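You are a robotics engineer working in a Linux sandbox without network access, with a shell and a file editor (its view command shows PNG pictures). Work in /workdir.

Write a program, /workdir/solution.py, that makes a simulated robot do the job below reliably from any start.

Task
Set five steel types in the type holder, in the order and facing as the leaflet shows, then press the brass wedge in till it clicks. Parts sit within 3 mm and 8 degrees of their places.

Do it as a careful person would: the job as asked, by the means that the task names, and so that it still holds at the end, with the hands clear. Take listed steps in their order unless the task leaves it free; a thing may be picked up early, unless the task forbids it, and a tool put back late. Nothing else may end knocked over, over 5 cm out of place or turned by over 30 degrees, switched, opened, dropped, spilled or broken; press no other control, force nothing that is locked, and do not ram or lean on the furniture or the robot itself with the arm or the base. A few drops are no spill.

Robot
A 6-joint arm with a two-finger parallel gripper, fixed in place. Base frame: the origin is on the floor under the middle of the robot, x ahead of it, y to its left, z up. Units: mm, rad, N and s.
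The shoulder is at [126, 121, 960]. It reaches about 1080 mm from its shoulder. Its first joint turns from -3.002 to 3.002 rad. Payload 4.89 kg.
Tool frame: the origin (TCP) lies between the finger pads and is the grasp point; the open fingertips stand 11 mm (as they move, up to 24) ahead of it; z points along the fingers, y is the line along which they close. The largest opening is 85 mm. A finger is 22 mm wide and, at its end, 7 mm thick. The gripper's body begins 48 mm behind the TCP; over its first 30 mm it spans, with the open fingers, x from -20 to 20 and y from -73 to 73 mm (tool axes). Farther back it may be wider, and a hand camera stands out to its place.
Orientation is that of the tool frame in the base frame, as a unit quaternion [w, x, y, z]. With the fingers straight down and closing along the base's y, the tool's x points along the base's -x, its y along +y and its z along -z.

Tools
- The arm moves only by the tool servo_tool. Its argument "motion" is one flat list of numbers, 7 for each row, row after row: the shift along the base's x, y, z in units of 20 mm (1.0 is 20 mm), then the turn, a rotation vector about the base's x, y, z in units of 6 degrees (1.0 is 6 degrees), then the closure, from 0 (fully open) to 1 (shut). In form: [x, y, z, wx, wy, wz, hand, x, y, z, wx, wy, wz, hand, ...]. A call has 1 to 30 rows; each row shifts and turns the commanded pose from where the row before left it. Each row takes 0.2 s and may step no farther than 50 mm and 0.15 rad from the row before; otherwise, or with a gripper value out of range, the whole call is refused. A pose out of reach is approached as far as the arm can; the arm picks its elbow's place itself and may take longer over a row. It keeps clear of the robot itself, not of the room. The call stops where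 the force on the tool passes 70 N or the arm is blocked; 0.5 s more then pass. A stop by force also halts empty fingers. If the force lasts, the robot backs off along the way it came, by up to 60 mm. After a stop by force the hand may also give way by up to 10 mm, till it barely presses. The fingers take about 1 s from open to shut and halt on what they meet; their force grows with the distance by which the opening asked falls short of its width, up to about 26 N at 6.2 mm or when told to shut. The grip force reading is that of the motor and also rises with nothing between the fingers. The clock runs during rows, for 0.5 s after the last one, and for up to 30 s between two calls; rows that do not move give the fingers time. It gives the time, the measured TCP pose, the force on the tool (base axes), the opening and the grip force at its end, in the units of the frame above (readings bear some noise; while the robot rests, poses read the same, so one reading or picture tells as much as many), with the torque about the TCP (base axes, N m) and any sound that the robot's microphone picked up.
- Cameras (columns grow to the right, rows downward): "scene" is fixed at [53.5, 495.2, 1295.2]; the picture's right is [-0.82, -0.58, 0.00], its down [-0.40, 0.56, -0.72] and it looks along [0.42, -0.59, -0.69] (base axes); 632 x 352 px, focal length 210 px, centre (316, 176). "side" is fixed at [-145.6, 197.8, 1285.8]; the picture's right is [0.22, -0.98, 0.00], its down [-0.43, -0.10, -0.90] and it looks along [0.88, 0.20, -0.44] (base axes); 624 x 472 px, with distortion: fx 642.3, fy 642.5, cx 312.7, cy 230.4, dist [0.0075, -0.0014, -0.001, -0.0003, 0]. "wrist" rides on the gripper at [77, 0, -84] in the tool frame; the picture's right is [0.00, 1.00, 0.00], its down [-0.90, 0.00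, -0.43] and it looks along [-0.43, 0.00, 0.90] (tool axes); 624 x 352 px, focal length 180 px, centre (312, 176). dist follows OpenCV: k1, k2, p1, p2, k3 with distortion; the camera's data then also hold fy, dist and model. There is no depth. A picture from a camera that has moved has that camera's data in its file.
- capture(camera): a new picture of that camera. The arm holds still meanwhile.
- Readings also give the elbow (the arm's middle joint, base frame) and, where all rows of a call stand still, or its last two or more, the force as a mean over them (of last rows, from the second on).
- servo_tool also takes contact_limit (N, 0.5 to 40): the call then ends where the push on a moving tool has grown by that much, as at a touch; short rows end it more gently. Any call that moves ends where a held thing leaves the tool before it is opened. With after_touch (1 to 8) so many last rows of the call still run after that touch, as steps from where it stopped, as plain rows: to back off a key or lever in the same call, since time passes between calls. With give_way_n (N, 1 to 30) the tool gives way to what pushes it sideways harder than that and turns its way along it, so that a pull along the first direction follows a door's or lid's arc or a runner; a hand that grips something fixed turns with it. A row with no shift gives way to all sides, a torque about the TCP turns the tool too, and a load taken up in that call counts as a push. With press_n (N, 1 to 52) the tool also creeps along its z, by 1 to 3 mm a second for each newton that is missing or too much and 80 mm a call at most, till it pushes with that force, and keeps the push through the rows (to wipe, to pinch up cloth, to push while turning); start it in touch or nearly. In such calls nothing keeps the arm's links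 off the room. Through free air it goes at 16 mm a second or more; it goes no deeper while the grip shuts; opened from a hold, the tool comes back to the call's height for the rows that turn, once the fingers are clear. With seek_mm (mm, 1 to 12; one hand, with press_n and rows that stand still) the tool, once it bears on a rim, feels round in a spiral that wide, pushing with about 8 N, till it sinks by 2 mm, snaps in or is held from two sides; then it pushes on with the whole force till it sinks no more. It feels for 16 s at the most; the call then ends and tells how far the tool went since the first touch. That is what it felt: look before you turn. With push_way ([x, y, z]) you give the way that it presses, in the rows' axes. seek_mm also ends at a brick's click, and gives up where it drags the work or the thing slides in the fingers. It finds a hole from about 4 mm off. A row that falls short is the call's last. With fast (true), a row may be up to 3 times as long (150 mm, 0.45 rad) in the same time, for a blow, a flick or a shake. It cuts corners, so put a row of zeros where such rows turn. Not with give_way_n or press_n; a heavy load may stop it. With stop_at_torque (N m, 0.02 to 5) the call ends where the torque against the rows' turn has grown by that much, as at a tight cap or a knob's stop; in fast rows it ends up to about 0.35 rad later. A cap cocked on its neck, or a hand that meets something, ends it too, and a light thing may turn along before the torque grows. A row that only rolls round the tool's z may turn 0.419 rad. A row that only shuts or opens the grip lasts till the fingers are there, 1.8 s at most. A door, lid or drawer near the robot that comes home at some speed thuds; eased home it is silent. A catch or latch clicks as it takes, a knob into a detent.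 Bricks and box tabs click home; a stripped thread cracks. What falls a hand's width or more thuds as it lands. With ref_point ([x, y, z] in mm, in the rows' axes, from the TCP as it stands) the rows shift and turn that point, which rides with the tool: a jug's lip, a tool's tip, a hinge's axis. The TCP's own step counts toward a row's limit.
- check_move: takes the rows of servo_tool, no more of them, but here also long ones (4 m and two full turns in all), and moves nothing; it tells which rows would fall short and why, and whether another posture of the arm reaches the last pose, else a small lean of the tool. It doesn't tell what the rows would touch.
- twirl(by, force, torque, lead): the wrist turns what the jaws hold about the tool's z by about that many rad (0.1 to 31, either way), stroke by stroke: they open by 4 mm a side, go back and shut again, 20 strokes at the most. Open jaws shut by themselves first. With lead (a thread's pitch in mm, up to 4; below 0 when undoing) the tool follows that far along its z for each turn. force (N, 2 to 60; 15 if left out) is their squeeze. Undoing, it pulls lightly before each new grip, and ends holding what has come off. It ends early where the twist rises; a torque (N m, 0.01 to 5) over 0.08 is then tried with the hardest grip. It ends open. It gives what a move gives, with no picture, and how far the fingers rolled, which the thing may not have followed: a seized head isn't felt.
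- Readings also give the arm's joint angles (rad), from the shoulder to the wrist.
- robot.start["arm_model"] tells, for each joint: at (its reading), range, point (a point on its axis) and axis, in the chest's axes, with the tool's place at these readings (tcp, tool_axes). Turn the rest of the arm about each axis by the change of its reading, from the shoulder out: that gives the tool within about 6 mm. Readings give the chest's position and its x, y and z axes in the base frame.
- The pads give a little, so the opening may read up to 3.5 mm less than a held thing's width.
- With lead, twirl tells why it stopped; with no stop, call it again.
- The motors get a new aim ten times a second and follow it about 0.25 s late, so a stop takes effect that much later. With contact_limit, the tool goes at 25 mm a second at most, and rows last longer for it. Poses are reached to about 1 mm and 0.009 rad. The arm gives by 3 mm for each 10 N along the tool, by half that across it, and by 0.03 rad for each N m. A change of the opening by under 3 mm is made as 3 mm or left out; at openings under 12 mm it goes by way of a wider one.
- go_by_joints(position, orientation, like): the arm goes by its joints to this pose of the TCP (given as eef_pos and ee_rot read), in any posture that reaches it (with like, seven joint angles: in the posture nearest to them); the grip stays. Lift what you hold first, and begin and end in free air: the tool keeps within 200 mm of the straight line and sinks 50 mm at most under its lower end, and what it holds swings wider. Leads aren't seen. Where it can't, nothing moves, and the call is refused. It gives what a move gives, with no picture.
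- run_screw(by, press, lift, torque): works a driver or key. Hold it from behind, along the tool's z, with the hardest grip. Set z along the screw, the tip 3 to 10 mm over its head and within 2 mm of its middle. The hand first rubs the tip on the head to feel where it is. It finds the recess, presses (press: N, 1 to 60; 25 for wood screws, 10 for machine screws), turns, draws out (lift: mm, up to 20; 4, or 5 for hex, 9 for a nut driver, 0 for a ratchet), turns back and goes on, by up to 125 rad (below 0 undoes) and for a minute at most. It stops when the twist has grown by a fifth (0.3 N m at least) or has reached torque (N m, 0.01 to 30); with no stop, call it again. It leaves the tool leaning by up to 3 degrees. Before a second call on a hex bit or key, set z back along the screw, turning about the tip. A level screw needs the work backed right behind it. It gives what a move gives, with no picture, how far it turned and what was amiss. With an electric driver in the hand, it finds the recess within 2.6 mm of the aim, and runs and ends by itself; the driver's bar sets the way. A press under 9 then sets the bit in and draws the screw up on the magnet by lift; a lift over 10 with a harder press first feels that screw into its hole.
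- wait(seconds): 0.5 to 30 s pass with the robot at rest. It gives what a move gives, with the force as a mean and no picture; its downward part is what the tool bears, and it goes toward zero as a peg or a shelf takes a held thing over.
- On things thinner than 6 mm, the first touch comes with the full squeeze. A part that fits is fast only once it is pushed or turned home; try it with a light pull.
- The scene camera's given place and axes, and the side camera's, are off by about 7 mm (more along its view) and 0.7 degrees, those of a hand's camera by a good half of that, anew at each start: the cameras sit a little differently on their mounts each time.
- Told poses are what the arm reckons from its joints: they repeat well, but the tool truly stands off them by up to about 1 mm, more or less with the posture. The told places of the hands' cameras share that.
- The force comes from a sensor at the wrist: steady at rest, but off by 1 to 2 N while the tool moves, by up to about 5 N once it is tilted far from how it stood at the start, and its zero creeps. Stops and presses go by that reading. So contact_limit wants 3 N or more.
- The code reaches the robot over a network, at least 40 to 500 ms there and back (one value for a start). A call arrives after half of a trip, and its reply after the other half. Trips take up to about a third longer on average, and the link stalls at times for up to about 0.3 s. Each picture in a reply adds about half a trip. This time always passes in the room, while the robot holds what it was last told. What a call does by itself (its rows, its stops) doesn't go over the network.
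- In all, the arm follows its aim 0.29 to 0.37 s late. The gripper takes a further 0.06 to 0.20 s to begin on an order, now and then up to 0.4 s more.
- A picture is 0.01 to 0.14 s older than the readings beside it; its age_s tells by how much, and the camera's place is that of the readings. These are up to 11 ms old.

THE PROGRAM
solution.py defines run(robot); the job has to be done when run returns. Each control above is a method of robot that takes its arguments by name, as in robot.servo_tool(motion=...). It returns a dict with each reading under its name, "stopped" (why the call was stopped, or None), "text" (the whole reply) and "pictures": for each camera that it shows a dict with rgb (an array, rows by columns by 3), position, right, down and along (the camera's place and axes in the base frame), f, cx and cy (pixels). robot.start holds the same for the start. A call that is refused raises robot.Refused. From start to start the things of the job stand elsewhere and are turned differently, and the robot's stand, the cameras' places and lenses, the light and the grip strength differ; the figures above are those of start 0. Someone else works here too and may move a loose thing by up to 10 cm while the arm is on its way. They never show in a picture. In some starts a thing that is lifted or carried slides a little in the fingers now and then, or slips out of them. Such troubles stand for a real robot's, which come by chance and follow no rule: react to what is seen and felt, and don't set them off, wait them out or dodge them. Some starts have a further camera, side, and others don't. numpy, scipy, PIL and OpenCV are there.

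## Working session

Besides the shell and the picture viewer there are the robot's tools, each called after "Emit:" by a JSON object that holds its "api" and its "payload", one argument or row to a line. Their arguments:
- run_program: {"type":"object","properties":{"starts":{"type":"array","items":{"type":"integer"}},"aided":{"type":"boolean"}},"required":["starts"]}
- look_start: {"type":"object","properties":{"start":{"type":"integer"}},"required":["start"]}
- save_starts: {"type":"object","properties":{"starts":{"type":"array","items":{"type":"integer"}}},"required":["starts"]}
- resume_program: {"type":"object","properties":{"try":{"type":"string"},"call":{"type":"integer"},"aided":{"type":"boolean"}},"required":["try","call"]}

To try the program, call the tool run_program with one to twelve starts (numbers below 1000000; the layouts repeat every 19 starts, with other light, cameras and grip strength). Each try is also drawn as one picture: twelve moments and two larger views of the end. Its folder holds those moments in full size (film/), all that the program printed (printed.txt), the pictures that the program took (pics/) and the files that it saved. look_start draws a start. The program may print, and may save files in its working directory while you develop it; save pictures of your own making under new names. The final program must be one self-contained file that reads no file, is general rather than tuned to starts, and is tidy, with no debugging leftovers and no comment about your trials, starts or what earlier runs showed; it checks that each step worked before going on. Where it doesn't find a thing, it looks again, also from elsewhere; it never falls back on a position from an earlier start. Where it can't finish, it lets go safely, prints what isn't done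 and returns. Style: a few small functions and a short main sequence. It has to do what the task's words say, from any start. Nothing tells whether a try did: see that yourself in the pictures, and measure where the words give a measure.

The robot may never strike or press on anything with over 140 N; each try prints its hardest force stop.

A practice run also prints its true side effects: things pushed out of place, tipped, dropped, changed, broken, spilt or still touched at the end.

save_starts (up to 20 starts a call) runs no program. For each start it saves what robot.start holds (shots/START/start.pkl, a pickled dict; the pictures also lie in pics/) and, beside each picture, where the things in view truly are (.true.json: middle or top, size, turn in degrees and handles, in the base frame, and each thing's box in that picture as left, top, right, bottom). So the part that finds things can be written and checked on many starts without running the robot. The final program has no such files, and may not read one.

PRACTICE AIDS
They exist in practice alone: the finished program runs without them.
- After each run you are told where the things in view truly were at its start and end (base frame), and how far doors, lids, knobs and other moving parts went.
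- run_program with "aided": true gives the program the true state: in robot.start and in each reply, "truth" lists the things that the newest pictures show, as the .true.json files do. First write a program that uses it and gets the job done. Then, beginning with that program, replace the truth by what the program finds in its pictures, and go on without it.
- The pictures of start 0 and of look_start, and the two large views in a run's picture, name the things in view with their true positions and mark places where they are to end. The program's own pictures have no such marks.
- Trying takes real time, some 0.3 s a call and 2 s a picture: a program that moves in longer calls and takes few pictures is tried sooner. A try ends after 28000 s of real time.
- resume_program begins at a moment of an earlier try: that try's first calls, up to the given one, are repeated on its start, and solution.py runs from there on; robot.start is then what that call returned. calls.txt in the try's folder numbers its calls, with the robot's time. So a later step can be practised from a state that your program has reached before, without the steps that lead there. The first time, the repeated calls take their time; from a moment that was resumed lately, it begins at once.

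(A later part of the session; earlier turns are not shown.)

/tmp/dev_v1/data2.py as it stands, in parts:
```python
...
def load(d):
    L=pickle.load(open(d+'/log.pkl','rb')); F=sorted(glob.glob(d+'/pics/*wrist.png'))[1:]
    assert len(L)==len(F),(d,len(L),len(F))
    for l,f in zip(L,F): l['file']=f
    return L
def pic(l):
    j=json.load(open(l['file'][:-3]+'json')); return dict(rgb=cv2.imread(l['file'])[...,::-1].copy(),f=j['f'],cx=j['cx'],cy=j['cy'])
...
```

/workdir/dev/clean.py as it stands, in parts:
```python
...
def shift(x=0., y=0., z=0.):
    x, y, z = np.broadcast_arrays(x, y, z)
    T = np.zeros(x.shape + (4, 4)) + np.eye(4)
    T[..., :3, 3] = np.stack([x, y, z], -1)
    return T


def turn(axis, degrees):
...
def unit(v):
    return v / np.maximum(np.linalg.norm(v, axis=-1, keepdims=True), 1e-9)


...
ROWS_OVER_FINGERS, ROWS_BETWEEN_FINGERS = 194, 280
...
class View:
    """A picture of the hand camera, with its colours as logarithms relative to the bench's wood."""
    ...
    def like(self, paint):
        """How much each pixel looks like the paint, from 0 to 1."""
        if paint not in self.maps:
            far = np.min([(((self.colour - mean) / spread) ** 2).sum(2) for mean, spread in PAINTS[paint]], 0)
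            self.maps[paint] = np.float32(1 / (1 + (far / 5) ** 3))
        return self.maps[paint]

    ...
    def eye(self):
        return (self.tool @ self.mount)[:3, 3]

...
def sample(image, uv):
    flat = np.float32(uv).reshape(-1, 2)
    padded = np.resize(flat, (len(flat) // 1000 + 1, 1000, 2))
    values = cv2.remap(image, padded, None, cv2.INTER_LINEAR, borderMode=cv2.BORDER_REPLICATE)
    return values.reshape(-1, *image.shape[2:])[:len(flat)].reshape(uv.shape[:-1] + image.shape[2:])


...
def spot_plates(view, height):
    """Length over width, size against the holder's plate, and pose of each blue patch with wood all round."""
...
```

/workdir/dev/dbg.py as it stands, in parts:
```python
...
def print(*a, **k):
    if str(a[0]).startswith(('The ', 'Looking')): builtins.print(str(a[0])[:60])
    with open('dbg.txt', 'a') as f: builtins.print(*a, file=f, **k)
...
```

```bash
cd /workdir/dev; cat p6_plan.py p7_job.py
```

```text
# ---------------------------------------------------------------- choosing grasps

SLACK = 9.
ENTRY = 6.
Move = collections.namedtuple("Move", "cost part grasp width goal seating")


def grasps(part):
    """For each way to close on the part: its width, and grasps (tool poses in its frame) with their costs."""
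    down = -part.pose[2, :3]
    tilt, u, v = grid(np.arange(-60, 61, 10), np.arange(-27, 28, 3), np.arange(-26, 27, 2)).T
    for axis, spans in TYPE_HOLDS if part.is_type else WEDGE_HOLDS:
        if abs(down[axis]) > .25:
            continue
        width = spans[axis][1] - spans[axis][0]
        tip = fingertip(width)
        face = grid(*[[0] if i == axis else np.arange(low + .7, high, 1.4) for i, (low, high) in enumerate(spans)])
        G = []
        for y in (np.eye(3)[axis], -np.eye(3)[axis]):
            frame, z = shift(*face.mean(0)), unit(down - (down @ y) * y)
            frame[:3, :3] = np.c_[np.cross(y, z), y, z]
            G.append(frame @ turn("y", tilt) @ shift(u, 0, v - tip))
        G = np.concatenate(G)
        x, _, z = np.moveaxis(apply(inverse(G), face), -1, 0)
        area = 2. * np.sum((np.abs(x) < 11) & (z < tip), axis=1)
        lever = np.hypot(*(inverse(G)[:, [0, 2], 3] - [0, tip - 12]).T)
        fine = (area > 70) & np.all((np.abs(x) > 20) | (z > tip - 34), axis=1)
        yield width, G[fine], (.04 * lever - np.minimum(area, 190) / 35)[fine]


def lifted(T, bench, *boxes):
    """The tool pose raised till the open fingers and these boxes of the tool frame are over the loose things."""
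    boxes = list(boxes) + finger_boxes(np.eye(4), 85) + finger_boxes(np.eye(4), 14)
    lowest = min((T @ frame)[2, 3] - np.abs((T @ frame)[2, :3]) @ half for frame, half in boxes)
    return shift(z=max(bench.holder[2, 3] + 78 - lowest, 25)) @ T


def strain(T, width, bench, *without):
    """The cost of having the tool at poses T and of coming down to them; infinite where it cannot."""
    cost = .03 * np.degrees(np.arccos(np.clip(-T[:, 2, 2], -1, 1)))
    free = np.full(len(T), 5.)
    for height, opening in [(0, width), (0, width + SLACK), (25, width + SLACK), (55, width + SLACK), (90, width + SLACK)]:
        fine = free > 1.4
        if fine.any():
            free[fine] = np.minimum(free[fine], bench.room(shift(z=height) @ T[fine], opening, *without))
    return np.where(free > 1.4, cost + 6 / np.maximum(free, 1), np.inf)


def free_spot(bench, part):
    """A place on the bare bench, well within reach and away from all other things."""
    spots = bench.spots(10, BAY - 40, -125)
    spots = spots[looks_like(bench.views, "wood", spots[:, None] + grid([-35, 0, 35], [-35, 0, 35], [0])) > .6]
    if not len(spots):
        raise Trouble("there is no free place on the bench")
    free = clearance([box(shift(*spots.T), (-1, 1), (-1, 1), (1, 3))], bench.things(part), 75.)
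    return spots[np.argmax(free - .05 * np.abs(np.hypot(*spots[:, :2].T) - 650))]


def goals(bench, part, aside):
    """Sets of poses to bring the part to, the best first: its seat, then resting poses to take it up from anew."""
    if not aside and (not part.is_type or part.pose[2, 2] > .99):
        yield True, bench.holder @ SEATS[part.name] @ turn("z", [0] if part.is_type else [0, 180])
    spot = free_spot(bench, part)
    turned = shift(*spot) @ turn("z", np.arange(0, 360, 60))
    upper = np.argmax(np.abs(part.pose[2, :3]))
    level = [turn("y", -90), turn("x", 90), np.eye(4)][upper] @ turn("yxx"[upper], 180 * (part.pose[2, upper] < 0))
    if part.is_type and part.pose[2, 2] < .99:
        yield False, part.dropped(turned, bench.ground)
    if not part.is_type and upper != 0:
        yield False, part.dropped(np.concatenate([turned @ turn("y", a) for a in (-90, 90)]), bench.ground)
    if not part.is_type and upper == 1 and not aside:
        yield False, bench.blocks[2] @ shift(z=32) @ turn("z", [0, 90, 180, 270])
    if np.linalg.norm(spot[:2] - part.pose[:2, 3]) > 20:
        yield False, part.dropped(turned @ level, bench.ground)


def plan(bench, part, aside=False):
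    """The best move that brings the part nearer to its seat, or else aside; None if there is none."""
    picks = []
    for width, G, cost in grasps(part):
        cost = cost + strain(part.pose @ G, width, bench, part)
        for grasp in part.failed:
            cost = cost + 1.5 * (np.sum(G[:, :3, :3] * grasp[:3, :3], axis=(1, 2)) > 2.9)
        best = np.argsort(cost)[:min(np.isfinite(cost).sum(), 1500)]
        picks.append((width, G[best], cost[best]))
    for is_seat, poses in goals(bench, part, aside):
        moves = []
        for goal, (width, G, cost) in itertools.product(poses, picks):
            usable = np.abs(G[:, 1, 1]) > .9 if is_seat else np.abs((goal @ G)[:, 2, 1]) < .2
            if not usable.any():
                continue
            total = cost[usable] + strain(goal @ G[usable], width, bench, part)
            if is_seat:
                total[bench.room(goal @ shift(ENTRY + 2, 0, -3) @ G[usable], width, part) < 0] = np.inf
            moves.append(Move(total.min(), part, G[usable][np.argmin(total)], width, goal, is_seat))
        best = min(moves, key=lambda move: move.cost, default=None)
        if best and np.isfinite(best.cost):
            return best
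    return None


# ---------------------------------------------------------------- looking

SURVEY = [(0, 0, 0, 30, 170), (-150, 0, 0, 25, 290), (150, 0, 0, 25, 290), (0, -110, 90, 25, 290), (0, 0, 90, 40, 190),
          (-90, 110, 90, 25, 290), (130, 110, 90, 25, 290), (-150, 0, 180, 25, 290), (100, 0, 180, 25, 270),
          (0, 0, -90, 35, 200), (-60, 110, -90, 10, 280), (0, -110, -90, 30, 290)]


def photo(arm):
    return View(arm.robot.capture(camera="wrist")["pictures"]["wrist"], arm.pose)


def viewpoints(target, heading, slope, distance):
    """Tool poses whose camera sees the target, those nearest to the wanted view first."""
    yaw, pitch, roll, ray = grid(heading + np.arange(-180, 180, 20), range(-40, 41, 10), (-20, 0, 20), (-25, -14)).T
    T = turn("z", yaw) @ turn("y", -pitch) @ turn("x", roll) @ DOWN
    sight = (T @ CAMERA @ turn("x", -ray))[:, :3, 2]
    T[:, :3, 3] = target - distance * sight - (T @ CAMERA)[:, :3, 3]
    wanted = (turn("z", heading) @ turn("y", -slope) @ DOWN)[:3, 2]
    cost = np.degrees(np.arccos(np.clip(sight @ wanted, -1, 1)))
    cost += .15 * np.hypot(pitch, roll) + .1 * np.abs(yaw - heading) + .5 * (ray + 25)
    return T[np.argsort(cost)]


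def look(arm, bench, target, heading, slope, distance):
    """A list with one view of the target, about along this heading and this far off the vertical; empty if none is free."""
    obstacles = bench.shunned()
    poses = viewpoints(target, heading, slope, distance)
    for pose in poses[room(poses, arm.opening, obstacles) > 8][:8]:
        if arm.go(pose, obstacles):
            return [photo(arm)]
    return []


def confirm_holder(arm, pose):
    """Looks at a blue plate from above. Returns the bench around it if it is the type holder's."""
    for distance in (350, 310):
        views = look(arm, Bench(pose), pose[:3, 3], bearing(pose[:, 3]), 15, distance)
        plates = [p for view in views for p in spot_plates(view, pose[2, 3]) if np.linalg.norm((p[2] - pose)[:3, 3]) < 170]
        if not plates:
            return None
        aspect, size, pose = plates[0]
        pose = shift(*(views[0].eye - pose[:3, 3]) * (1 - 1 / size) * (1.9 < aspect < 2.7)) @ pose
    if not 1.9 < aspect < 2.7:
        return None
    bench = Bench(pose)
    for side in (90, -90):
        views += look(arm, bench, apply(pose, [(0, 1.2 * side, 0)])[0], bearing(pose[:, 0]) + side, 30, 380)
    return bench if bench.orient(views) > .35 else None


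def find_holder(arm):
    """Sweeps round, high over the bench, till the holder is found."""
    start = arm.pose
    floor = [box(np.eye(4), (-3000, 3000), (-3000, 3000), (0, min(start[2, 3], 1045) - 30))]
    for pitch, swung in itertools.product((35, 15), (0, 45, -45, -90, 90, -135, 135)):
        pose = turn("z", bearing(start[:, 3]) + swung) @ shift(540, 0, 1090) @ turn("y", -pitch) @ DOWN
        if not arm.go(pose, floor):
            continue
        for aspect, _, plate in spot_plates(photo(arm), 750):
            if aspect > 1.45:
                bench = confirm_holder(arm, plate)
                if bench:
                    return bench
                arm.step(z=max(1090 - arm.aim[2, 3], 1))
    raise Trouble("the type holder was not found")


def overview(arm, bench, turned=0):
    arm.grip(85)
    bench.views = [view for x, y, heading, slope, distance in SURVEY for view in look(
        arm, bench, apply(bench.holder, [(x, y, 0)])[0], bearing(bench.holder[:, 0]) + heading + turned, slope, distance)]


def find_parts(bench, wide=BAY):
    """Notes where each loose part may be, going by the overview."""
    loose, views = [part for part in bench.parts if not part.seated], bench.blanked(bench.views)
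    for part in loose:
        part.pose, part.leads = None, []
    for part in loose:
        for score, pose in part.search(views, bench.spots(4, wide), bench.ground, bench.solid(part), 5):
            if score > .05 and all(np.linalg.norm((pose - lead)[:3, 3]) > 25 for lead in part.leads):
                part.leads.append(pose)
        part.next_lead()


def survey(arm, bench):
    """Measures the holder, the camera's mount, the blocks, the leaflet and the parts."""
    overview(arm, bench)
    met = bench.calibrate(bench.views)
    if met < .25 or bench.orient(bench.views) < .35:
        raise Trouble("the holder could not be measured")
    bench.fit_blocks(bench.views)
    find_parts(bench)


def close_views(arm, bench, part):
    """Three near views of the part from different sides, those with the least in the way."""
    target, points = part.pose[:3, 3] + 8 * UP, apply(part.pose, part.shape.points)
    headings = bearing(target) + np.arange(-180, 180, 30)
    eyes = target - 135 * (turn("z", headings) @ turn("y", -35) @ DOWN)[:, :3, 2]
    merit = np.array([unhidden(eye, points, bench.solid(part)).mean() for eye in eyes]) - np.abs(np.arange(-6, 6)) / 25
    views = []
    for _ in range(3):
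        heading = headings[np.argmax(merit)]
        merit[np.cos(np.radians(headings - heading)) > .8] -= 2
        views += look(arm, bench, target, heading, 35, 135)
    return bench.blanked(views)


def inspect(arm, bench, part):
    """Measures the part from near by, with its facing if it stands. Returns whether it was there."""
    arm.grip(85)
    views = close_views(arm, bench, part)
    spots = apply(part.pose, [(0, 0, 12)]) + grid(np.arange(-24, 25, 3), np.arange(-24, 25, 3), [0])
    score, pose = part.search(views, spots, bench.ground, bench.solid(part), 2)[0]
    if score < .1:
        return False
    part.pose = pose
    if part.is_type and pose[2, 2] > .99:
        match = part.sign_match(pose, views)
        part.pose = pose @ turn("z", 90 * np.argmax(match))
        return match.max() > .75
    return True


def locate(arm, bench, part):
    """Looks for the part where it may be, and then all over the bay from other sides."""
    for turned in (0, 35, -35, 70, None):
        while part.pose is not None:
            if inspect(arm, bench, part):
                return
            part.next_lead()
        if turned is not None:
            overview(arm, bench, turned)
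            find_parts(bench, BAY + abs(turned))
    raise Trouble(f"the {part.name} part was not found")


def sits(bench, part, views):
    """Whether the views show the part in its seat, and a type the right way round."""
    seat = bench.holder @ SEATS[part.name]
    if part.is_type:
        match = np.max([part.sign_match(seat @ shift(.7), [view], np.arange(-1.6, 1.7, .4)) for view in views], axis=0)
        return match[0] > .75 and np.argmax(match) == 0
    return looks_like(views, part.name, apply(seat, grid([-4, 0, 4], [-8, 0, 8], [26]))) > .25


def check_seats(arm, bench):
    """Looks at the holder. A part that does not sit, and all after it, count as loose again."""
    arm.grip(85)
    doubtful, views = [part for part in bench.parts if part.seated], []
    for heading, slope in [(90, 25), (-90, 25), (45, 15), (135, 15), (90, 40)]:
        if doubtful:
            views += look(arm, bench, apply(bench.holder, [(0, 0, 66)])[0], bearing(bench.holder[:, 0]) + heading, slope, 130)
        if len(views) > 1:
            doubtful = [part for part in doubtful if not sits(bench, part, views)]
    if doubtful:
        print(f"The {doubtful[0].name} part does not sit right.")
        for part in bench.parts[bench.parts.index(doubtful[0]):]:
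            part.seated = False
    return not doubtful


# ---------------------------------------------------------------- handling

def bulk(held):
    """A box round a part that has this pose in the tool's frame."""
    return box(held, (-7, 7), (-11, 11), (-26, 26))


def rise(arm, bench, *boxes):
    arm.follow(line(arm.aim, lifted(arm.aim, bench, *boxes), 15))


def release(arm, bench):
    """Opens the fingers a little if they are shut, and takes them up and clear."""
    if arm.opening == 0:
        arm.grip(max(arm.width, 14) + SLACK)
    rise(arm, bench)


def pick(arm, bench, move):
    """Grips the part and lifts it."""
    part, at = move.part, move.part.pose @ move.grasp
    if not arm.go(lifted(at, bench), bench.shunned()):
        raise Mishap(f"the hand did not get over the {part.name} part")
    if len(part.failed) < 3 and part.gone(photo(arm), bench.solid(part)):
        raise Mishap(f"the {part.name} part has been moved")
    arm.grip(move.width + SLACK)
    if arm.follow(line(arm.aim, at, 8), rest=3, contact_limit=5):
        raise Mishap(f"the fingers met something at the {part.name} part")
    arm.grip(0)
    if not move.width - 4 < arm.width < move.width + 2:
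        raise Mishap(f"the fingers missed the {part.name} part")
    part.pose, part.leads = None, []
    rise(arm, bench, bulk(inverse(move.grasp)))


def sink(arm, level):
    """Lowers the hand toward this level, yielding sideways, till its load stands. Returns how far short that is."""
    idle = arm.force
    arm.step(z=level - 4 - arm.aim[2, 3], contact_limit=5)
    for _ in range(25):
        arm.step(z=-2, rest=3)
        push = arm.force - idle
        print('    sink', round(arm.pose[2, 3] - level, 1), push.round(1))
        if push[2] > 14 or push[2] > 5 + np.hypot(*push[:2]) or arm.pose[2, 3] < level - 6:
            break
        if np.hypot(*push[:2]) > 1.5:
            arm.step(*np.clip(.15 * push[:2], -1, 1))
    short = arm.pose[2, 3] - level
    arm.step(z=arm.pose[2, 3] - arm.aim[2, 3] + .5)
    return short


def put(arm, bench, move, goal):
    """Brings the held part over the goal and lowers it; if it catches, tries beside. Returns whether it went down."""
    at, load = goal @ move.grasp, bulk(inverse(move.grasp))
    if not arm.go(lifted(at, bench, load), bench.shunned(), load):
        return False
    arm.last = photo(arm)
    for x, y in [(0, 0), (0, 1.5), (0, -1.5), (4, 0), (-4, 0), (0, 3), (0, -3)]:
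        beside = shift(*bench.holder[:3, :2] @ [x, y]) @ at
        arm.step(*(beside - arm.aim)[:2, 3], rest=3)
        if sink(arm, at[2, 3]) < 14:
            return True
        arm.step(z=8)
    rise(arm, bench, load)
    return False


def carry_out(arm, bench, move):
    """Takes the part to the move's goal; a type enters the slot beside its seat and is slid up to its neighbour."""
    part, origin = move.part, move.part.pose
    slides = move.seating and part.is_type
    part.failed.append(move.grasp)
    pick(arm, bench, move)
    if not put(arm, bench, move, move.goal @ shift(ENTRY * slides)):
        if not put(arm, bench, move, origin):
            raise Trouble(f"the {part.name} part could not be put down")
        part.pose = origin
        raise Mishap(f"the {part.name} part did not go in")
    if slides:
        arm.step(z=1)
        arm.follow(line(arm.aim, shift(*-(ENTRY + 5) * bench.holder[:3, 0]) @ arm.aim, 1), contact_limit=5)
    part.pose, part.seated = move.goal, move.seating
    part.failed.pop()
    release(arm, bench)


def next_move(arm, bench):
    """A move for the next part in the leaflet's order, or for another that is in its way."""
    part, *others = [part for part in bench.parts if not part.seated]
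    on_holder = [other for other in others[::-1] if other.pose is not None
                 and np.all(np.abs(apply(inverse(bench.holder), [other.pose[:3, 3]])[0, :2]) < [70, 42])]
    for candidate in on_holder + [part]:
        locate(arm, bench, candidate)
        move = plan(bench, candidate, aside=candidate is not part)
        if move:
            return move
    places = np.array([part.pose, bench.holder @ SEATS[part.name]])[:, :3, 3]
    gaps = {other: np.linalg.norm(places - other.pose[:3, 3], axis=1).min() for other in others if other.pose is not None}
    for other in sorted(gaps, key=gaps.get):
        if gaps[other] < 100:
            locate(arm, bench, other)
            move = plan(bench, other, aside=True)
            if move:
                return move
    raise Trouble(f"the {part.name} part cannot be gripped")


def set_parts(arm, bench):
    """Seats the types in their order and then the wedge, and recovers from mishaps."""
    for _ in range(60):
        try:
            move = next_move(arm, bench)
            carry_out(arm, bench, move)
            if move.seating and check_seats(arm, bench) and bench.parts[-1].seated:
                return
        except Mishap as mishap:
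            print(f"Looking again: {mishap}.")
            release(arm, bench)
            overview(arm, bench)
            check_seats(arm, bench)
            find_parts(bench)
    raise Trouble("too many tries")


def press_wedge(arm, bench):
    """Presses on the wedge's head with shut fingertips till it clicks."""
    wedge = bench.parts[-1]
    top = bench.holder @ SEATS[wedge.name] @ shift(1, 0, 26)
    poses = np.array([top @ turn("z", yaw) @ turn("y", lean) @ DOWN @ shift(-9 * np.sign(lean), 0, -fingertip(0))
                      for lean in (0, 8, -8, 16, -16) for yaw in (90, -90)])
    arm.grip(0)
    for at in poses[bench.room(shift(z=5) @ poses, 0, wedge) > 1]:
        if not arm.go(shift(z=20) @ at, bench.shunned()):
            continue
        idle, arm.heard = arm.force, ""
        arm.step(z=-28, contact_limit=5)
        for _ in range(30):
            if arm.heard or arm.force[2] - idle[2] > 45 or arm.pose[2, 3] < at[2, 3] - 5:
                break
            arm.step(z=-1.5)
        print('press', arm.heard, (arm.pose - at)[:3, 3], arm.force)
        rise(arm, bench)
        if "snap" in arm.heard or "click" in arm.heard:
            return
    raise Trouble("the wedge did not click")


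def let_go(arm):
    """Sets down whatever is held, and takes the hand up."""
    with contextlib.suppress(Trouble, arm.robot.Refused):
        if arm.holds():
            arm.step(z=-250, contact_limit=5)
            arm.grip(arm.width + SLACK)
        arm.step(z=80)


def run(robot):
    arm, bench = Arm(robot), None
    try:
        bench = find_holder(arm)
        survey(arm, bench)
        set_parts(arm, bench)
        press_wedge(arm, bench)
        if not check_seats(arm, bench):
            raise Trouble("a part has left its seat")
        arm.step(z=60)
        print("The five types are set and the wedge has clicked in.")
    except (Trouble, robot.Refused) as trouble:
        let_go(arm)
        loose = [part.name for part in bench.parts if not part.seated] if bench else list(SEATS)
        print(f"The job is not done: {trouble}. Parts not set: {', '.join(loose) or 'none'}.")
```

```bash
cd /workdir/dev; cat dbg.py data2.py t14.py t13.py; cat ../runs/016_start10/dbg.txt | head -30; ls ../runs/016_start10/pics | head -60
```

```text
# ======== dev wrapper
import pickle, time, traceback
np.set_printoptions(precision=1, suppress=True, linewidth=170)
import builtins
def print(*a, **k):
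    if str(a[0]).startswith(('The ', 'Looking')): builtins.print(str(a[0])[:60])
    with open('dbg.txt', 'a') as f: builtins.print(*a, file=f, **k)
_G = dict(truth={}, log=[], bench=None, n=0)
_NAME = lambda n: 'brass wedge' if n == 'brass' else n + ' steel type'
class _Robot:
    def __init__(s, r): s.r = r; s.start = r.start; s.Refused = r.Refused
    def capture(s, **k):
        r = s.r.capture(**k); _G['n'] += 1; _G['pic'] = r['pictures']['wrist']
        for t in r.get('truth') or []:
            if t['name'] in map(_NAME, SEATS) or t['name'] in ('wedge block',):
                o = _G['truth'].get(t['name'])
                if o and np.linalg.norm(np.subtract(o['centre'], t['centre'])) > 1.8 and _G.get('held') != t['name']:
                    print('  TRUTH moved', t['name'], _rel(o['centre']), '->', _rel(t['centre']), t['yaw'], t['tilt'], 'pic', _G['n'])
                _G['truth'][t['name']] = t
        return r
    def servo_tool(s, **k):
        r = s.r.servo_tool(**k); _G['t'] = r['time']; _G['text'] = r['text']
        extra = {a: b for a, b in r.items() if a not in s.start and a not in ('mean force', 'truth', 'stopped', 'text') and b and not a.startswith(('joints allow', 'stopped', 'out of'))}
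        if extra or (r['stopped'] and 'as much as was asked' not in r['stopped']): print('  REPLY', r['time'], (r['stopped'] or '')[:60], extra)
        return r
def _rel(c):
    return apply(inverse(_G['bench'].holder), [c])[0] if _G['bench'] else c
def _err(p):
    t = _G['truth'].get(_NAME(p.name))
    if p.pose is None or not t: return f'{p.name} ?'
    return f"{p.name} e{np.linalg.norm(p.pose[:3,3]-t['centre']):.1f}"
def _wrap(name, after):
    f = globals()[name]
    def g(*a, **k):
        t = time.process_time(); r = f(*a, **k); after(r, time.process_time() - t, *a); return r
    globals()[name] = g
def _photo(r, dt, arm):
    _G['log'].append(dict(n=_G['n'], tool=arm.pose, opening=arm.opening, width=arm.width, mount=View.mount, truth=dict(_G['truth']), held=_G.get('held'), grasp=_G.get('grasp'),
        stack=[f.name for f in traceback.extract_stack() if f.name not in ('g', '_photo')][-5:], holder=_G['bench'] and _G['bench'].holder))
_wrap('photo', _photo)
def _fh(b, dt, arm): _G['bench'] = b; print('holder', b.holder[:3, 3], round(bearing(b.holder[:, 0]), 1), 'pics', _G['n'], 't', _G['t'])
_wrap('find_holder', _fh)
_wrap('survey', lambda r, dt, arm, b: print('survey', len(b.views), b.holder[:3, 3], round(bearing(b.holder[:, 0]), 1), 'mount', difference(np.eye(4), inverse(CAMERA) @ View.mount), f'cpu {dt:.0f}'))
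_wrap('find_parts', lambda r, dt, b, *a: print('  found', *[_err(p) for p in b.parts if not p.seated]))
_S = Part.search
def _search(s, *a):
    r = _S(s, *a); s.score = r[0][0]; return r
Part.search = _search
def _insp(r, dt, arm, b, p):
    t = _G['truth'].get(_NAME(p.name)); y = ''
    if t and p.pose is not None and p.pose[2, 2] > .99: y = f"yaw err {(bearing(p.pose[:,0])-t['yaw']+180)%360-180:.0f}"
    print('  inspect', r, _err(p), f'score {p.score:.2f}', y, _rel(p.pose[:3, 3]), 'pic', _G['n'])
_wrap('inspect', _insp)
def _plan(m, dt, b, p, *a):
    if m is None: return print('  plan None', p.name)
    tl = lambda T: round(np.degrees(np.arccos(np.clip(-T[2, 2], -1, 1))))
    print(f'  plan {p.name} seat={m.seating} cost {m.cost:.1f} w{m.width} tilt {tl(p.pose@m.grasp)}/{tl(m.goal@m.grasp)} tip', apply(m.grasp, [(0, 0, fingertip(m.width))])[0], 'goal', _rel(m.goal[:3, 3]), f'cpu {dt:.0f}')
    _G['grasp'] = m.grasp
_wrap('plan', _plan)
_pick = pick
def pick(arm, bench, move):
    _G['held'] = _NAME(move.part.name); _pick(arm, bench, move)
_put = put
def put(arm, bench, move, goal):
    n = _G['n']; r = _put(arm, bench, move, goal); L = _G['log'][-1]; t = n < _G['n'] and L['truth'].get(_G['held']); held = inverse(move.grasp)
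    if t: print('  in hand err', apply(inverse(L['tool'] @ held), [t['centre']])[0], 'tilt', t['tilt'], 'yaw', t['yaw'], 'w', arm.width, 'pic', _G['n'])
    return r
_sits = sits
def sits(bench, part, views):
    r = _sits(bench, part, views); t = _G['truth'].get(_NAME(part.name))
    if not r: print('  sits False', part.name, len(views), t and (_rel(t['centre']), t['yaw'], t['tilt']), 'pic', _G['n'])
    return r
_go = Arm.go
def _g(arm, goal, *a):
    r = _go(arm, goal, *a)
    if not r or not np.allclose(arm.aim, goal): print('  go', r, difference(goal, arm.pose), joints(goal).round())
    return r
Arm.go = _g
def _rl(r, dt, *a):
    _G['truth'].pop(_G.get('held'), None); _G['held'] = None
_wrap('release', _rl)
_run = run
def run(robot):
    try: _run(_Robot(robot))
    except Exception: print(traceback.format_exc()[-700:]); builtins.print(traceback.format_exc()[-100:])
    print('END t', _G.get('t'), 'pics', _G['n'], 'cpu', round(time.process_time()), *[f"\n  {n.split()[0]} {_rel(t['centre'])} {t['yaw']} {t['tilt']}" for n, t in _G['truth'].items() if n != 'wedge block'])
    pickle.dump(_G['log'], open('log.pkl', 'wb'))
import glob,pickle,json,numpy as np,cv2
def load(d):
    L=pickle.load(open(d+'/log.pkl','rb')); F=sorted(glob.glob(d+'/pics/*wrist.png'))[1:]
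    assert len(L)==len(F),(d,len(L),len(F))
    for l,f in zip(L,F): l['file']=f
    return L
def pic(l):
    j=json.load(open(l['file'][:-3]+'json')); return dict(rgb=cv2.imread(l['file'])[...,::-1].copy(),f=j['f'],cx=j['cx'],cy=j['cy'])
def groups(L,tag):
    out=[];cur=[]
    for l in L:
        if tag in l['stack']: 
            cur.append(l)
            if tag=='close_views' and len(cur)==3: out.append(cur);cur=[]
        elif cur: out.append(cur);cur=[]
    return out+[cur]*bool(cur)
NAME=lambda n:'brass wedge' if n=='brass' else n+' steel type'
exec(''.join(open(f).read() for f in ['p1_geom.py','p3_see.py','p4_parts.py','p5_bench.py']))
from data2 import *
import sys,time
for d in sys.argv[1:]:
    L=load(d); G=groups(L,'overview')
    if not G: continue
    View.mount=L[-1]['mount']; b=Bench(L[-1]['holder']); t0=time.time()
    for gi,g in enumerate(G[:2]):
        V=[View(pic(l),l['tool']) for l in g]
        if gi==0: b.orient(V); b.fit_blocks(V)
        b.blanked(V); out=d[-7:]+':'
        for p in b.parts: p.pose=None
        for p in b.parts:
            c=np.array(g[-1]['truth'][NAME(p.name)]['centre']); F=p.search(V,b.spots(4),b.ground,b.solid(p)); p.pose=F[0][1]
            T=[s for s,P in F if P is not None and np.linalg.norm(P[:3,3]-c)<4]; N=[s for s,P in F if P is not None and np.linalg.norm(P[:3,3]-c)>25]
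            out+=f" {p.name[:2]} {max(T,default=0):.2f}/{max(N,default=0):.2f}"+'!'*int(max(T,default=0)<F[0][0])
        print(out.replace('0.','.'),round(time.time()-t0),flush=True)
exec(open('clean.py').read())
from data2 import *
import sys
L=load(sys.argv[1]); name=sys.argv[2]; g=groups(L,'overview')[0]; View.mount=L[-1]['mount']; c=np.array(g[-1]['truth'][NAME(name)]['centre'])
tiles=[]
for l in g:
    p=pic(l); v=View(p,l['tool']); uv=v.project([c])[0]
    if not v.frames(uv[None])[0]: continue
    M=np.float32([[4,0,100-4*uv[0]],[0,4,100-4*uv[1]]])
    a=cv2.warpAffine(p['rgb'],M,(200,200),flags=cv2.INTER_CUBIC); b=cv2.warpAffine(np.uint8(255*v.like(name)),M,(200,200))
    tiles.append(np.vstack([a,np.dstack([b]*3)]))
cv2.imwrite('/tmp/a.png',np.hstack(tiles[:7])[...,::-1]); print(len(tiles))
  go False [285.1 -16.6  -0.8  -0.1   0.1  31. ] [-135.   -6.  118.  144.   75.  -22.]
  go False [ 596.2 -289.    -0.7   -0.     0.2   76. ] [-174.   -1.  114.  146.   78.  -17.]
  go False [256.5 301.7   0.5   0.1   0.3 -43.2] [147.  -1. 114. 147.  82. -12.]
  go False [ 120.  -112.6   -0.3    1.4   -0.5   14. ] [-131.    0.  102.  117.   84.  -21.]
  go False [ 431.1 -385.3   -0.4    1.3   -1.1   59.1] [-171.    5.   98.  117.   86.  -17.]
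  go False [118.6 197.1   0.   -0.1   0.2 -24.7] [149.   5.  97. 117.  87. -12.]
The job is not done: the type holder was not found. Parts not set: white, blue, green, yellow, red, brass.
END t 104.5 pics 14 cpu 1 
  white [488.0, -602.0, 764.0] -69.0 0 
  blue [372.0, -647.0, 772.0] 130.0 0 
  green [437.0, -669.0, 772.0] -94.0 0 
  yellow [346.0, -803.0, 764.0] 39.0 0 
  red [264.0, -748.0, 764.0] -130.0 0 
  brass [546.0, -628.0, 747.0] -44.0 90
000_scene.json
000_scene.png
000_side.json
000_side.png
000_wrist.json
000_wrist.png
002_wrist.json
002_wrist.png
005_wrist.json
005_wrist.png
007_wrist.json
007_wrist.png
011_wrist.json
011_wrist.png
019_wrist.json
019_wrist.png
023_wrist.json
023_wrist.png
027_wrist.json
027_wrist.png
030_wrist.json
030_wrist.png
032_wrist.json
032_wrist.png
036_wrist.json
036_wrist.png
039_wrist.json
039_wrist.png
042_wrist.json
042_wrist.png
050_wrist.json
050_wrist.png
056_wrist.json
056_wrist.png
```

```bash
cd /workdir/dev; cat > t18.py <<'E'
exec(open('clean.py').read())
from data2 import *
import sys
np.set_printoptions(precision=2,suppress=True)
L=load(sys.argv[1]); tiles=[]
for l in L[:12]:
    p=pic(l); v=View(p,l['tool'])
    P=spot_plates(v,750)
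    print(l['n'],l['stack'][-3:],l['tool'][:3,3].round(),[(round(a,2),round(s,2),T[:2,3].round()) for a,s,T in P])
    im=p['rgb'].copy(); cv2.putText(im,str(l['n']),(5,30),0,1,(255,0,0),2)
    tiles.append(cv2.resize(im,None,fx=.75,fy=.75))
while len(tiles)%3: tiles.append(tiles[0]*0)
cv2.imwrite('/tmp/a.png',np.vstack([np.hstack(tiles[i:i+3]) for i in range(0,len(tiles),3)])[...,::-1])
E
python t18.py ../runs/016_start10; python t18.py ../runs/016_start29;python t18.py ../runs/016_start10 >/dev/null
```

```text
1 ['run', 'run', 'find_holder'] [ 239. -484. 1090.] [(2.34, 0.96, array([ 390., -665.]))]
2 ['find_holder', 'confirm_holder', 'look'] [ 404. -687. 1024.] [(1.48, 0.62, array([ 397., -703.]))]
3 ['find_holder', 'confirm_holder', 'look'] [ 414. -732.  985.] [(1.49, 0.62, array([ 397., -705.]))]
4 ['run', 'run', 'find_holder'] [ 511. -174. 1089.] []
5 ['run', 'run', 'find_holder'] [ 485.  239. 1090.] []
6 ['run', 'run', 'find_holder'] [ 174.  512. 1090.] []
7 ['run', 'run', 'find_holder'] [ 239. -484. 1091.] [(2.28, 0.9, array([ 374., -656.]))]
8 ['find_holder', 'confirm_holder', 'look'] [ 387. -679. 1025.] [(2.29, 0.96, array([ 396., -674.]))]
9 ['find_holder', 'confirm_holder', 'look'] [ 415. -706.  973.] [(1.47, 0.61, array([ 397., -704.]))]
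10 ['run', 'run', 'find_holder'] [ 511. -174. 1090.] [(2.1, 0.89, array([ 397., -655.])), (1.38, 0.64, array([ 391., -213.]))]
11 ['find_holder', 'confirm_holder', 'look'] [ 411. -678. 1025.] [(1.45, 0.6, array([ 396., -705.]))]
12 ['find_holder', 'confirm_holder', 'look'] [ 413. -734.  986.] [(1.51, 0.63, array([ 397., -704.]))]
1 ['run', 'run', 'find_holder'] [ 517. -156. 1090.] []
2 ['run', 'run', 'find_holder'] [ 476.  255. 1090.] [(10.97, 0.76, array([373., 499.]))]
3 ['find_holder', 'confirm_holder', 'look'] [ 388.  521. 1025.] []
4 ['run', 'run', 'find_holder'] [ 256. -476. 1090.] [(2.11, 0.9, array([ 398., -661.]))]
5 ['find_holder', 'confirm_holder', 'look'] [ 413. -683. 1024.] [(1.46, 0.61, array([ 403., -704.]))]
6 ['find_holder', 'confirm_holder', 'look'] [ 420. -734.  985.] [(1.51, 0.63, array([ 402., -704.]))]
7 ['run', 'run', 'find_holder'] [ 156.  517. 1089.] []
8 ['run', 'run', 'find_holder'] [-254.  475. 1089.] [(3.14, 1.17, array([-788.,  294.]))]
9 ['find_holder', 'confirm_holder', 'look'] [-768.  286. 1024.] []
10 ['run', 'run', 'find_holder'] [ 518. -156. 1090.] [(2.04, 0.86, array([ 406., -651.])), (1.39, 0.63, array([ 398., -211.]))]
11 ['find_holder', 'confirm_holder', 'look'] [ 421. -674. 1025.] [(1.46, 0.61, array([ 403., -704.]))]
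12 ['find_holder', 'confirm_holder', 'look'] [ 421. -734.  986.] [(1.54, 0.65, array([ 403., -703.]))]
```

View /tmp/a.png

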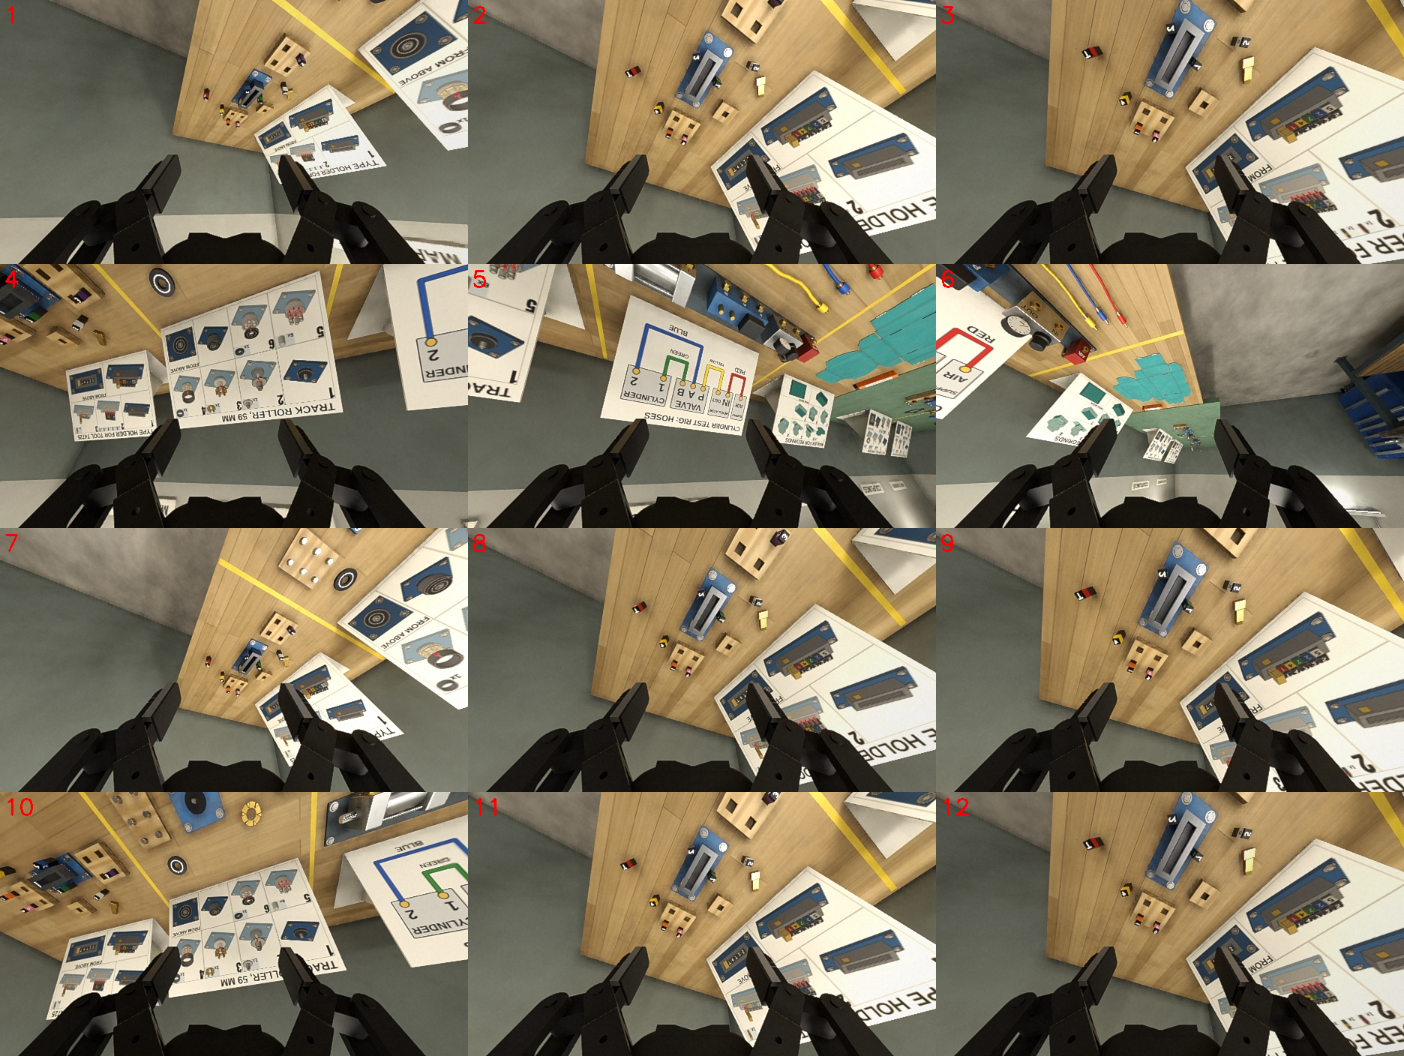

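```bash
cd /workdir/dev; cat > t19.py <<'E'
exec(open('clean.py').read())
from data2 import *
import sys,glob
np.set_printoptions(precision=2,suppress=True)
def spot2(view, height):
    blue = cv2.morphologyEx(np.uint8(view.like("plate")[:ROWS_OVER_FINGERS + 15] > .5), cv2.MORPH_OPEN, np.ones((2, 2)), anchor=(0, 0))
    blue = np.roll(blue, 1, (0, 1))
    bare = view.like("wood")[:len(blue)] > .5
    masks = [cv2.morphologyEx(blue, cv2.MORPH_CLOSE, np.ones((11, 11))), cv2.morphologyEx(blue, cv2.MORPH_CLOSE, np.ones((25, 25))) & ~bare]
    found = []
    for mask in masks:
      for contour in cv2.findContours(mask, cv2.RETR_EXTERNAL, cv2.CHAIN_APPROX_NONE)[0]:
        uv = contour[:, 0].astype(float)
        rays = view.rays(uv)
        if len(uv) < 40 or rays[:, 2].max() > -.3 or sample(view.like("wood"), uv + 5 * unit(uv - uv.mean(0))).mean() < .3:
            continue
        outline = view.eye + rays * (height + 8 - view.eye[2]) / rays[:, 2:]
        middle, (a, b), angle = cv2.minAreaRect(np.float32(outline[:, :2]))
        if 90 < max(a, b) < 300:
            found.append((max(a, b) / min(a, b), max(a, b) / 162, shift(*middle, height) @ turn("z", angle + 90 * (b > a))))
    return sorted(found, key=lambda plate: abs(plate[0] - 2.2))
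for d in sorted(glob.glob('../runs/01[2-6]_start*')):
    try: L=load(d)
    except Exception as e: print(d,'x'); continue
    H=L[-1]['holder']; h=H[:2,3] if H is not None else np.array([403,-680])
    out=d[8:]+': '
    for l in L:
        if 'confirm_holder' in l['stack'] and np.linalg.norm(l['tool'][:2,3]-h)<120 and l['tool'][2,3]>900:
            v=View(pic(l),l['tool'])
            if abs(np.degrees(np.arccos(-unit(np.r_[h,740]-v.eye)[2]))-15)>9: continue
            out+=' |'+' '.join(f'{a:.2f},{s:.2f},{np.linalg.norm(T[:2,3]-h):.0f}' for a,s,T in spot2(v,740) if np.linalg.norm(T[:2,3]-h)<170)
    print(out[:200])
E
python t19.py
```

```text
012_start0:  |2.31,1.01,6 2.31,1.01,6 |2.29,1.02,6 2.29,1.02,6 | |3.69,1.01,5
012_start1:  |2.28,0.99,4 2.28,0.99,4 |2.28,0.99,3 2.28,0.99,3 | |3.09,1.00,5 3.09,1.00,5
012_start11:  |2.30,0.99,5 2.30,0.99,5 |2.31,1.00,5 2.31,1.00,5 | |2.56,1.01,6 2.56,1.01,6
012_start2:  |2.21,0.99,3 2.30,0.99,3 |2.29,0.99,2 2.29,0.99,2 | |2.26,0.99,3 1.99,0.89,6
012_start3:  |2.30,0.99,3 2.30,0.99,3 |2.28,1.00,2 2.30,1.00,3 |2.32,1.00,3 2.32,1.00,3 |
012_start4:  |2.26,1.00,3 2.26,1.00,3 |2.28,1.00,2 2.28,1.00,2 | |2.73,1.00,7 2.73,1.00,7
012_start6:  |2.31,1.02,7 2.31,1.02,7 |2.29,1.03,7 2.29,1.03,7 |3.10,1.01,3 3.13,1.02,3 |1.37,0.62,33 1.34,0.62,33
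012_start7:  |2.22,0.98,3 2.28,0.98,3 |2.23,0.98,2 2.27,0.98,2 | |2.81,0.99,6 2.81,0.99,6
012_start9:  |2.20,0.99,3 2.29,0.99,1 |2.29,1.00,1 2.29,1.00,1 |2.79,1.00,6 |5.03,1.24,20
013_start10:  |2.31,0.99,7 2.31,0.99,7 |1.47,0.64,27 1.47,0.64,27
013_start12:  |2.30,1.00,6 2.30,1.00,6 |2.29,1.00,6 2.31,1.01,6 | |2.32,1.00,6 2.32,1.00,6
013_start13: 
013_start14:  |2.30,0.98,6 2.30,0.98,6 |2.30,0.98,6 2.30,0.99,6 | |
013_start15:  |2.30,0.98,3 2.30,0.98,3 |2.29,0.99,3 2.30,0.99,3 | |3.02,1.00,8 3.02,1.00,8
013_start16:  |2.30,0.97,5 2.30,0.97,5 |2.29,0.97,6 2.31,0.98,5 | |2.46,0.99,9
013_start17:  |2.29,1.00,6 2.29,1.00,6 |2.28,1.00,5 2.28,1.00,5 | |2.05,0.91,9 2.00,0.91,10
013_start18:  |2.28,0.97,4 2.28,0.97,4 |2.29,0.97,5 2.29,0.97,5 |2.21,0.98,4 2.26,0.98,3 |2.51,0.98,9
013_start8:  |2.97,0.97,13 2.97,0.97,13 |2.27,0.97,4 2.35,0.97,6 |3.09,0.98,7 3.09,0.98,7 |
014_start1:  |2.29,0.99,5 2.29,0.99,5 |2.27,0.99,3 2.27,0.99,4 |2.88,1.00,3 |3.17,1.00,7 3.17,1.00,7
014_start12:  |2.30,1.00,6 2.30,1.00,6 |2.29,1.00,5 2.32,1.01,5 | |2.30,1.00,6 2.30,1.00,6
014_start13:  |2.28,1.00,3 2.28,1.00,3 |2.28,1.01,3 2.30,1.02,3 |2.27,1.02,2 1.99,0.92,7 |3.04,1.02,10
014_start7:  |2.22,0.98,2 2.27,0.98,2 |2.23,0.98,1 2.26,0.98,1 | |
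../runs/015_start13 x
016_start10:  |2.31,1.00,6 1.48,0.64,26 |1.51,0.65,26 1.49,0.64,27 |2.29,0.99,6 2.29,0.99,6 |1.47,0.63,27 1.47,0.63,27 |2.32,1.00,6 1.45,0.62,28 |1.53,0.66,26 1.51,0.66,27
016_start18:  |2.28,0.97,4 2.28,0.97,4 |2.29,0.97,4 2.29,0.97,4 |2.22,0.98,4 2.26,0.98,4 |
016_start20:  |2.29,1.00,7 2.29,1.00,7 |2.29,1.00,7 2.29,1.00,7 | |3.20,0.89,11
016_start23:  |2.29,0.99,1 2.29,0.99,1 |2.29,1.00,1 2.29,1.00,1 | |3.00,1.00,6 3.00,1.00,6
016_start26:  |2.24,1.00,9 2.28,1.00,8 |2.24,1.00,8 2.28,1.00,8 |3.07,1.00,1 3.07,1.00,1 |3.71,1.00,4 3.71,1.00,4
016_start29:  |2.29,0.99,3 1.46,0.63,27 |1.51,0.65,26 1.51,0.65,26 |2.30,0.99,3 1.46,0.62,27 |1.54,0.67,25 1.54,0.67,25 |2.30,0.99,3 2.30,0.99,3 |2.29,1.00,2 1.49,0.64,26
016_start3:  |2.29,0.99,2 2.29,0.99,2 |2.28,1.00,2 2.30,1.00,3 |2.35,1.00,2 2.35,1.00,2 |
016_start4:  |2.27,1.00,2 2.27,1.00,2 |2.26,1.00,2 2.26,1.00,2 | |2.67,1.01,8 2.74,1.01,7
```

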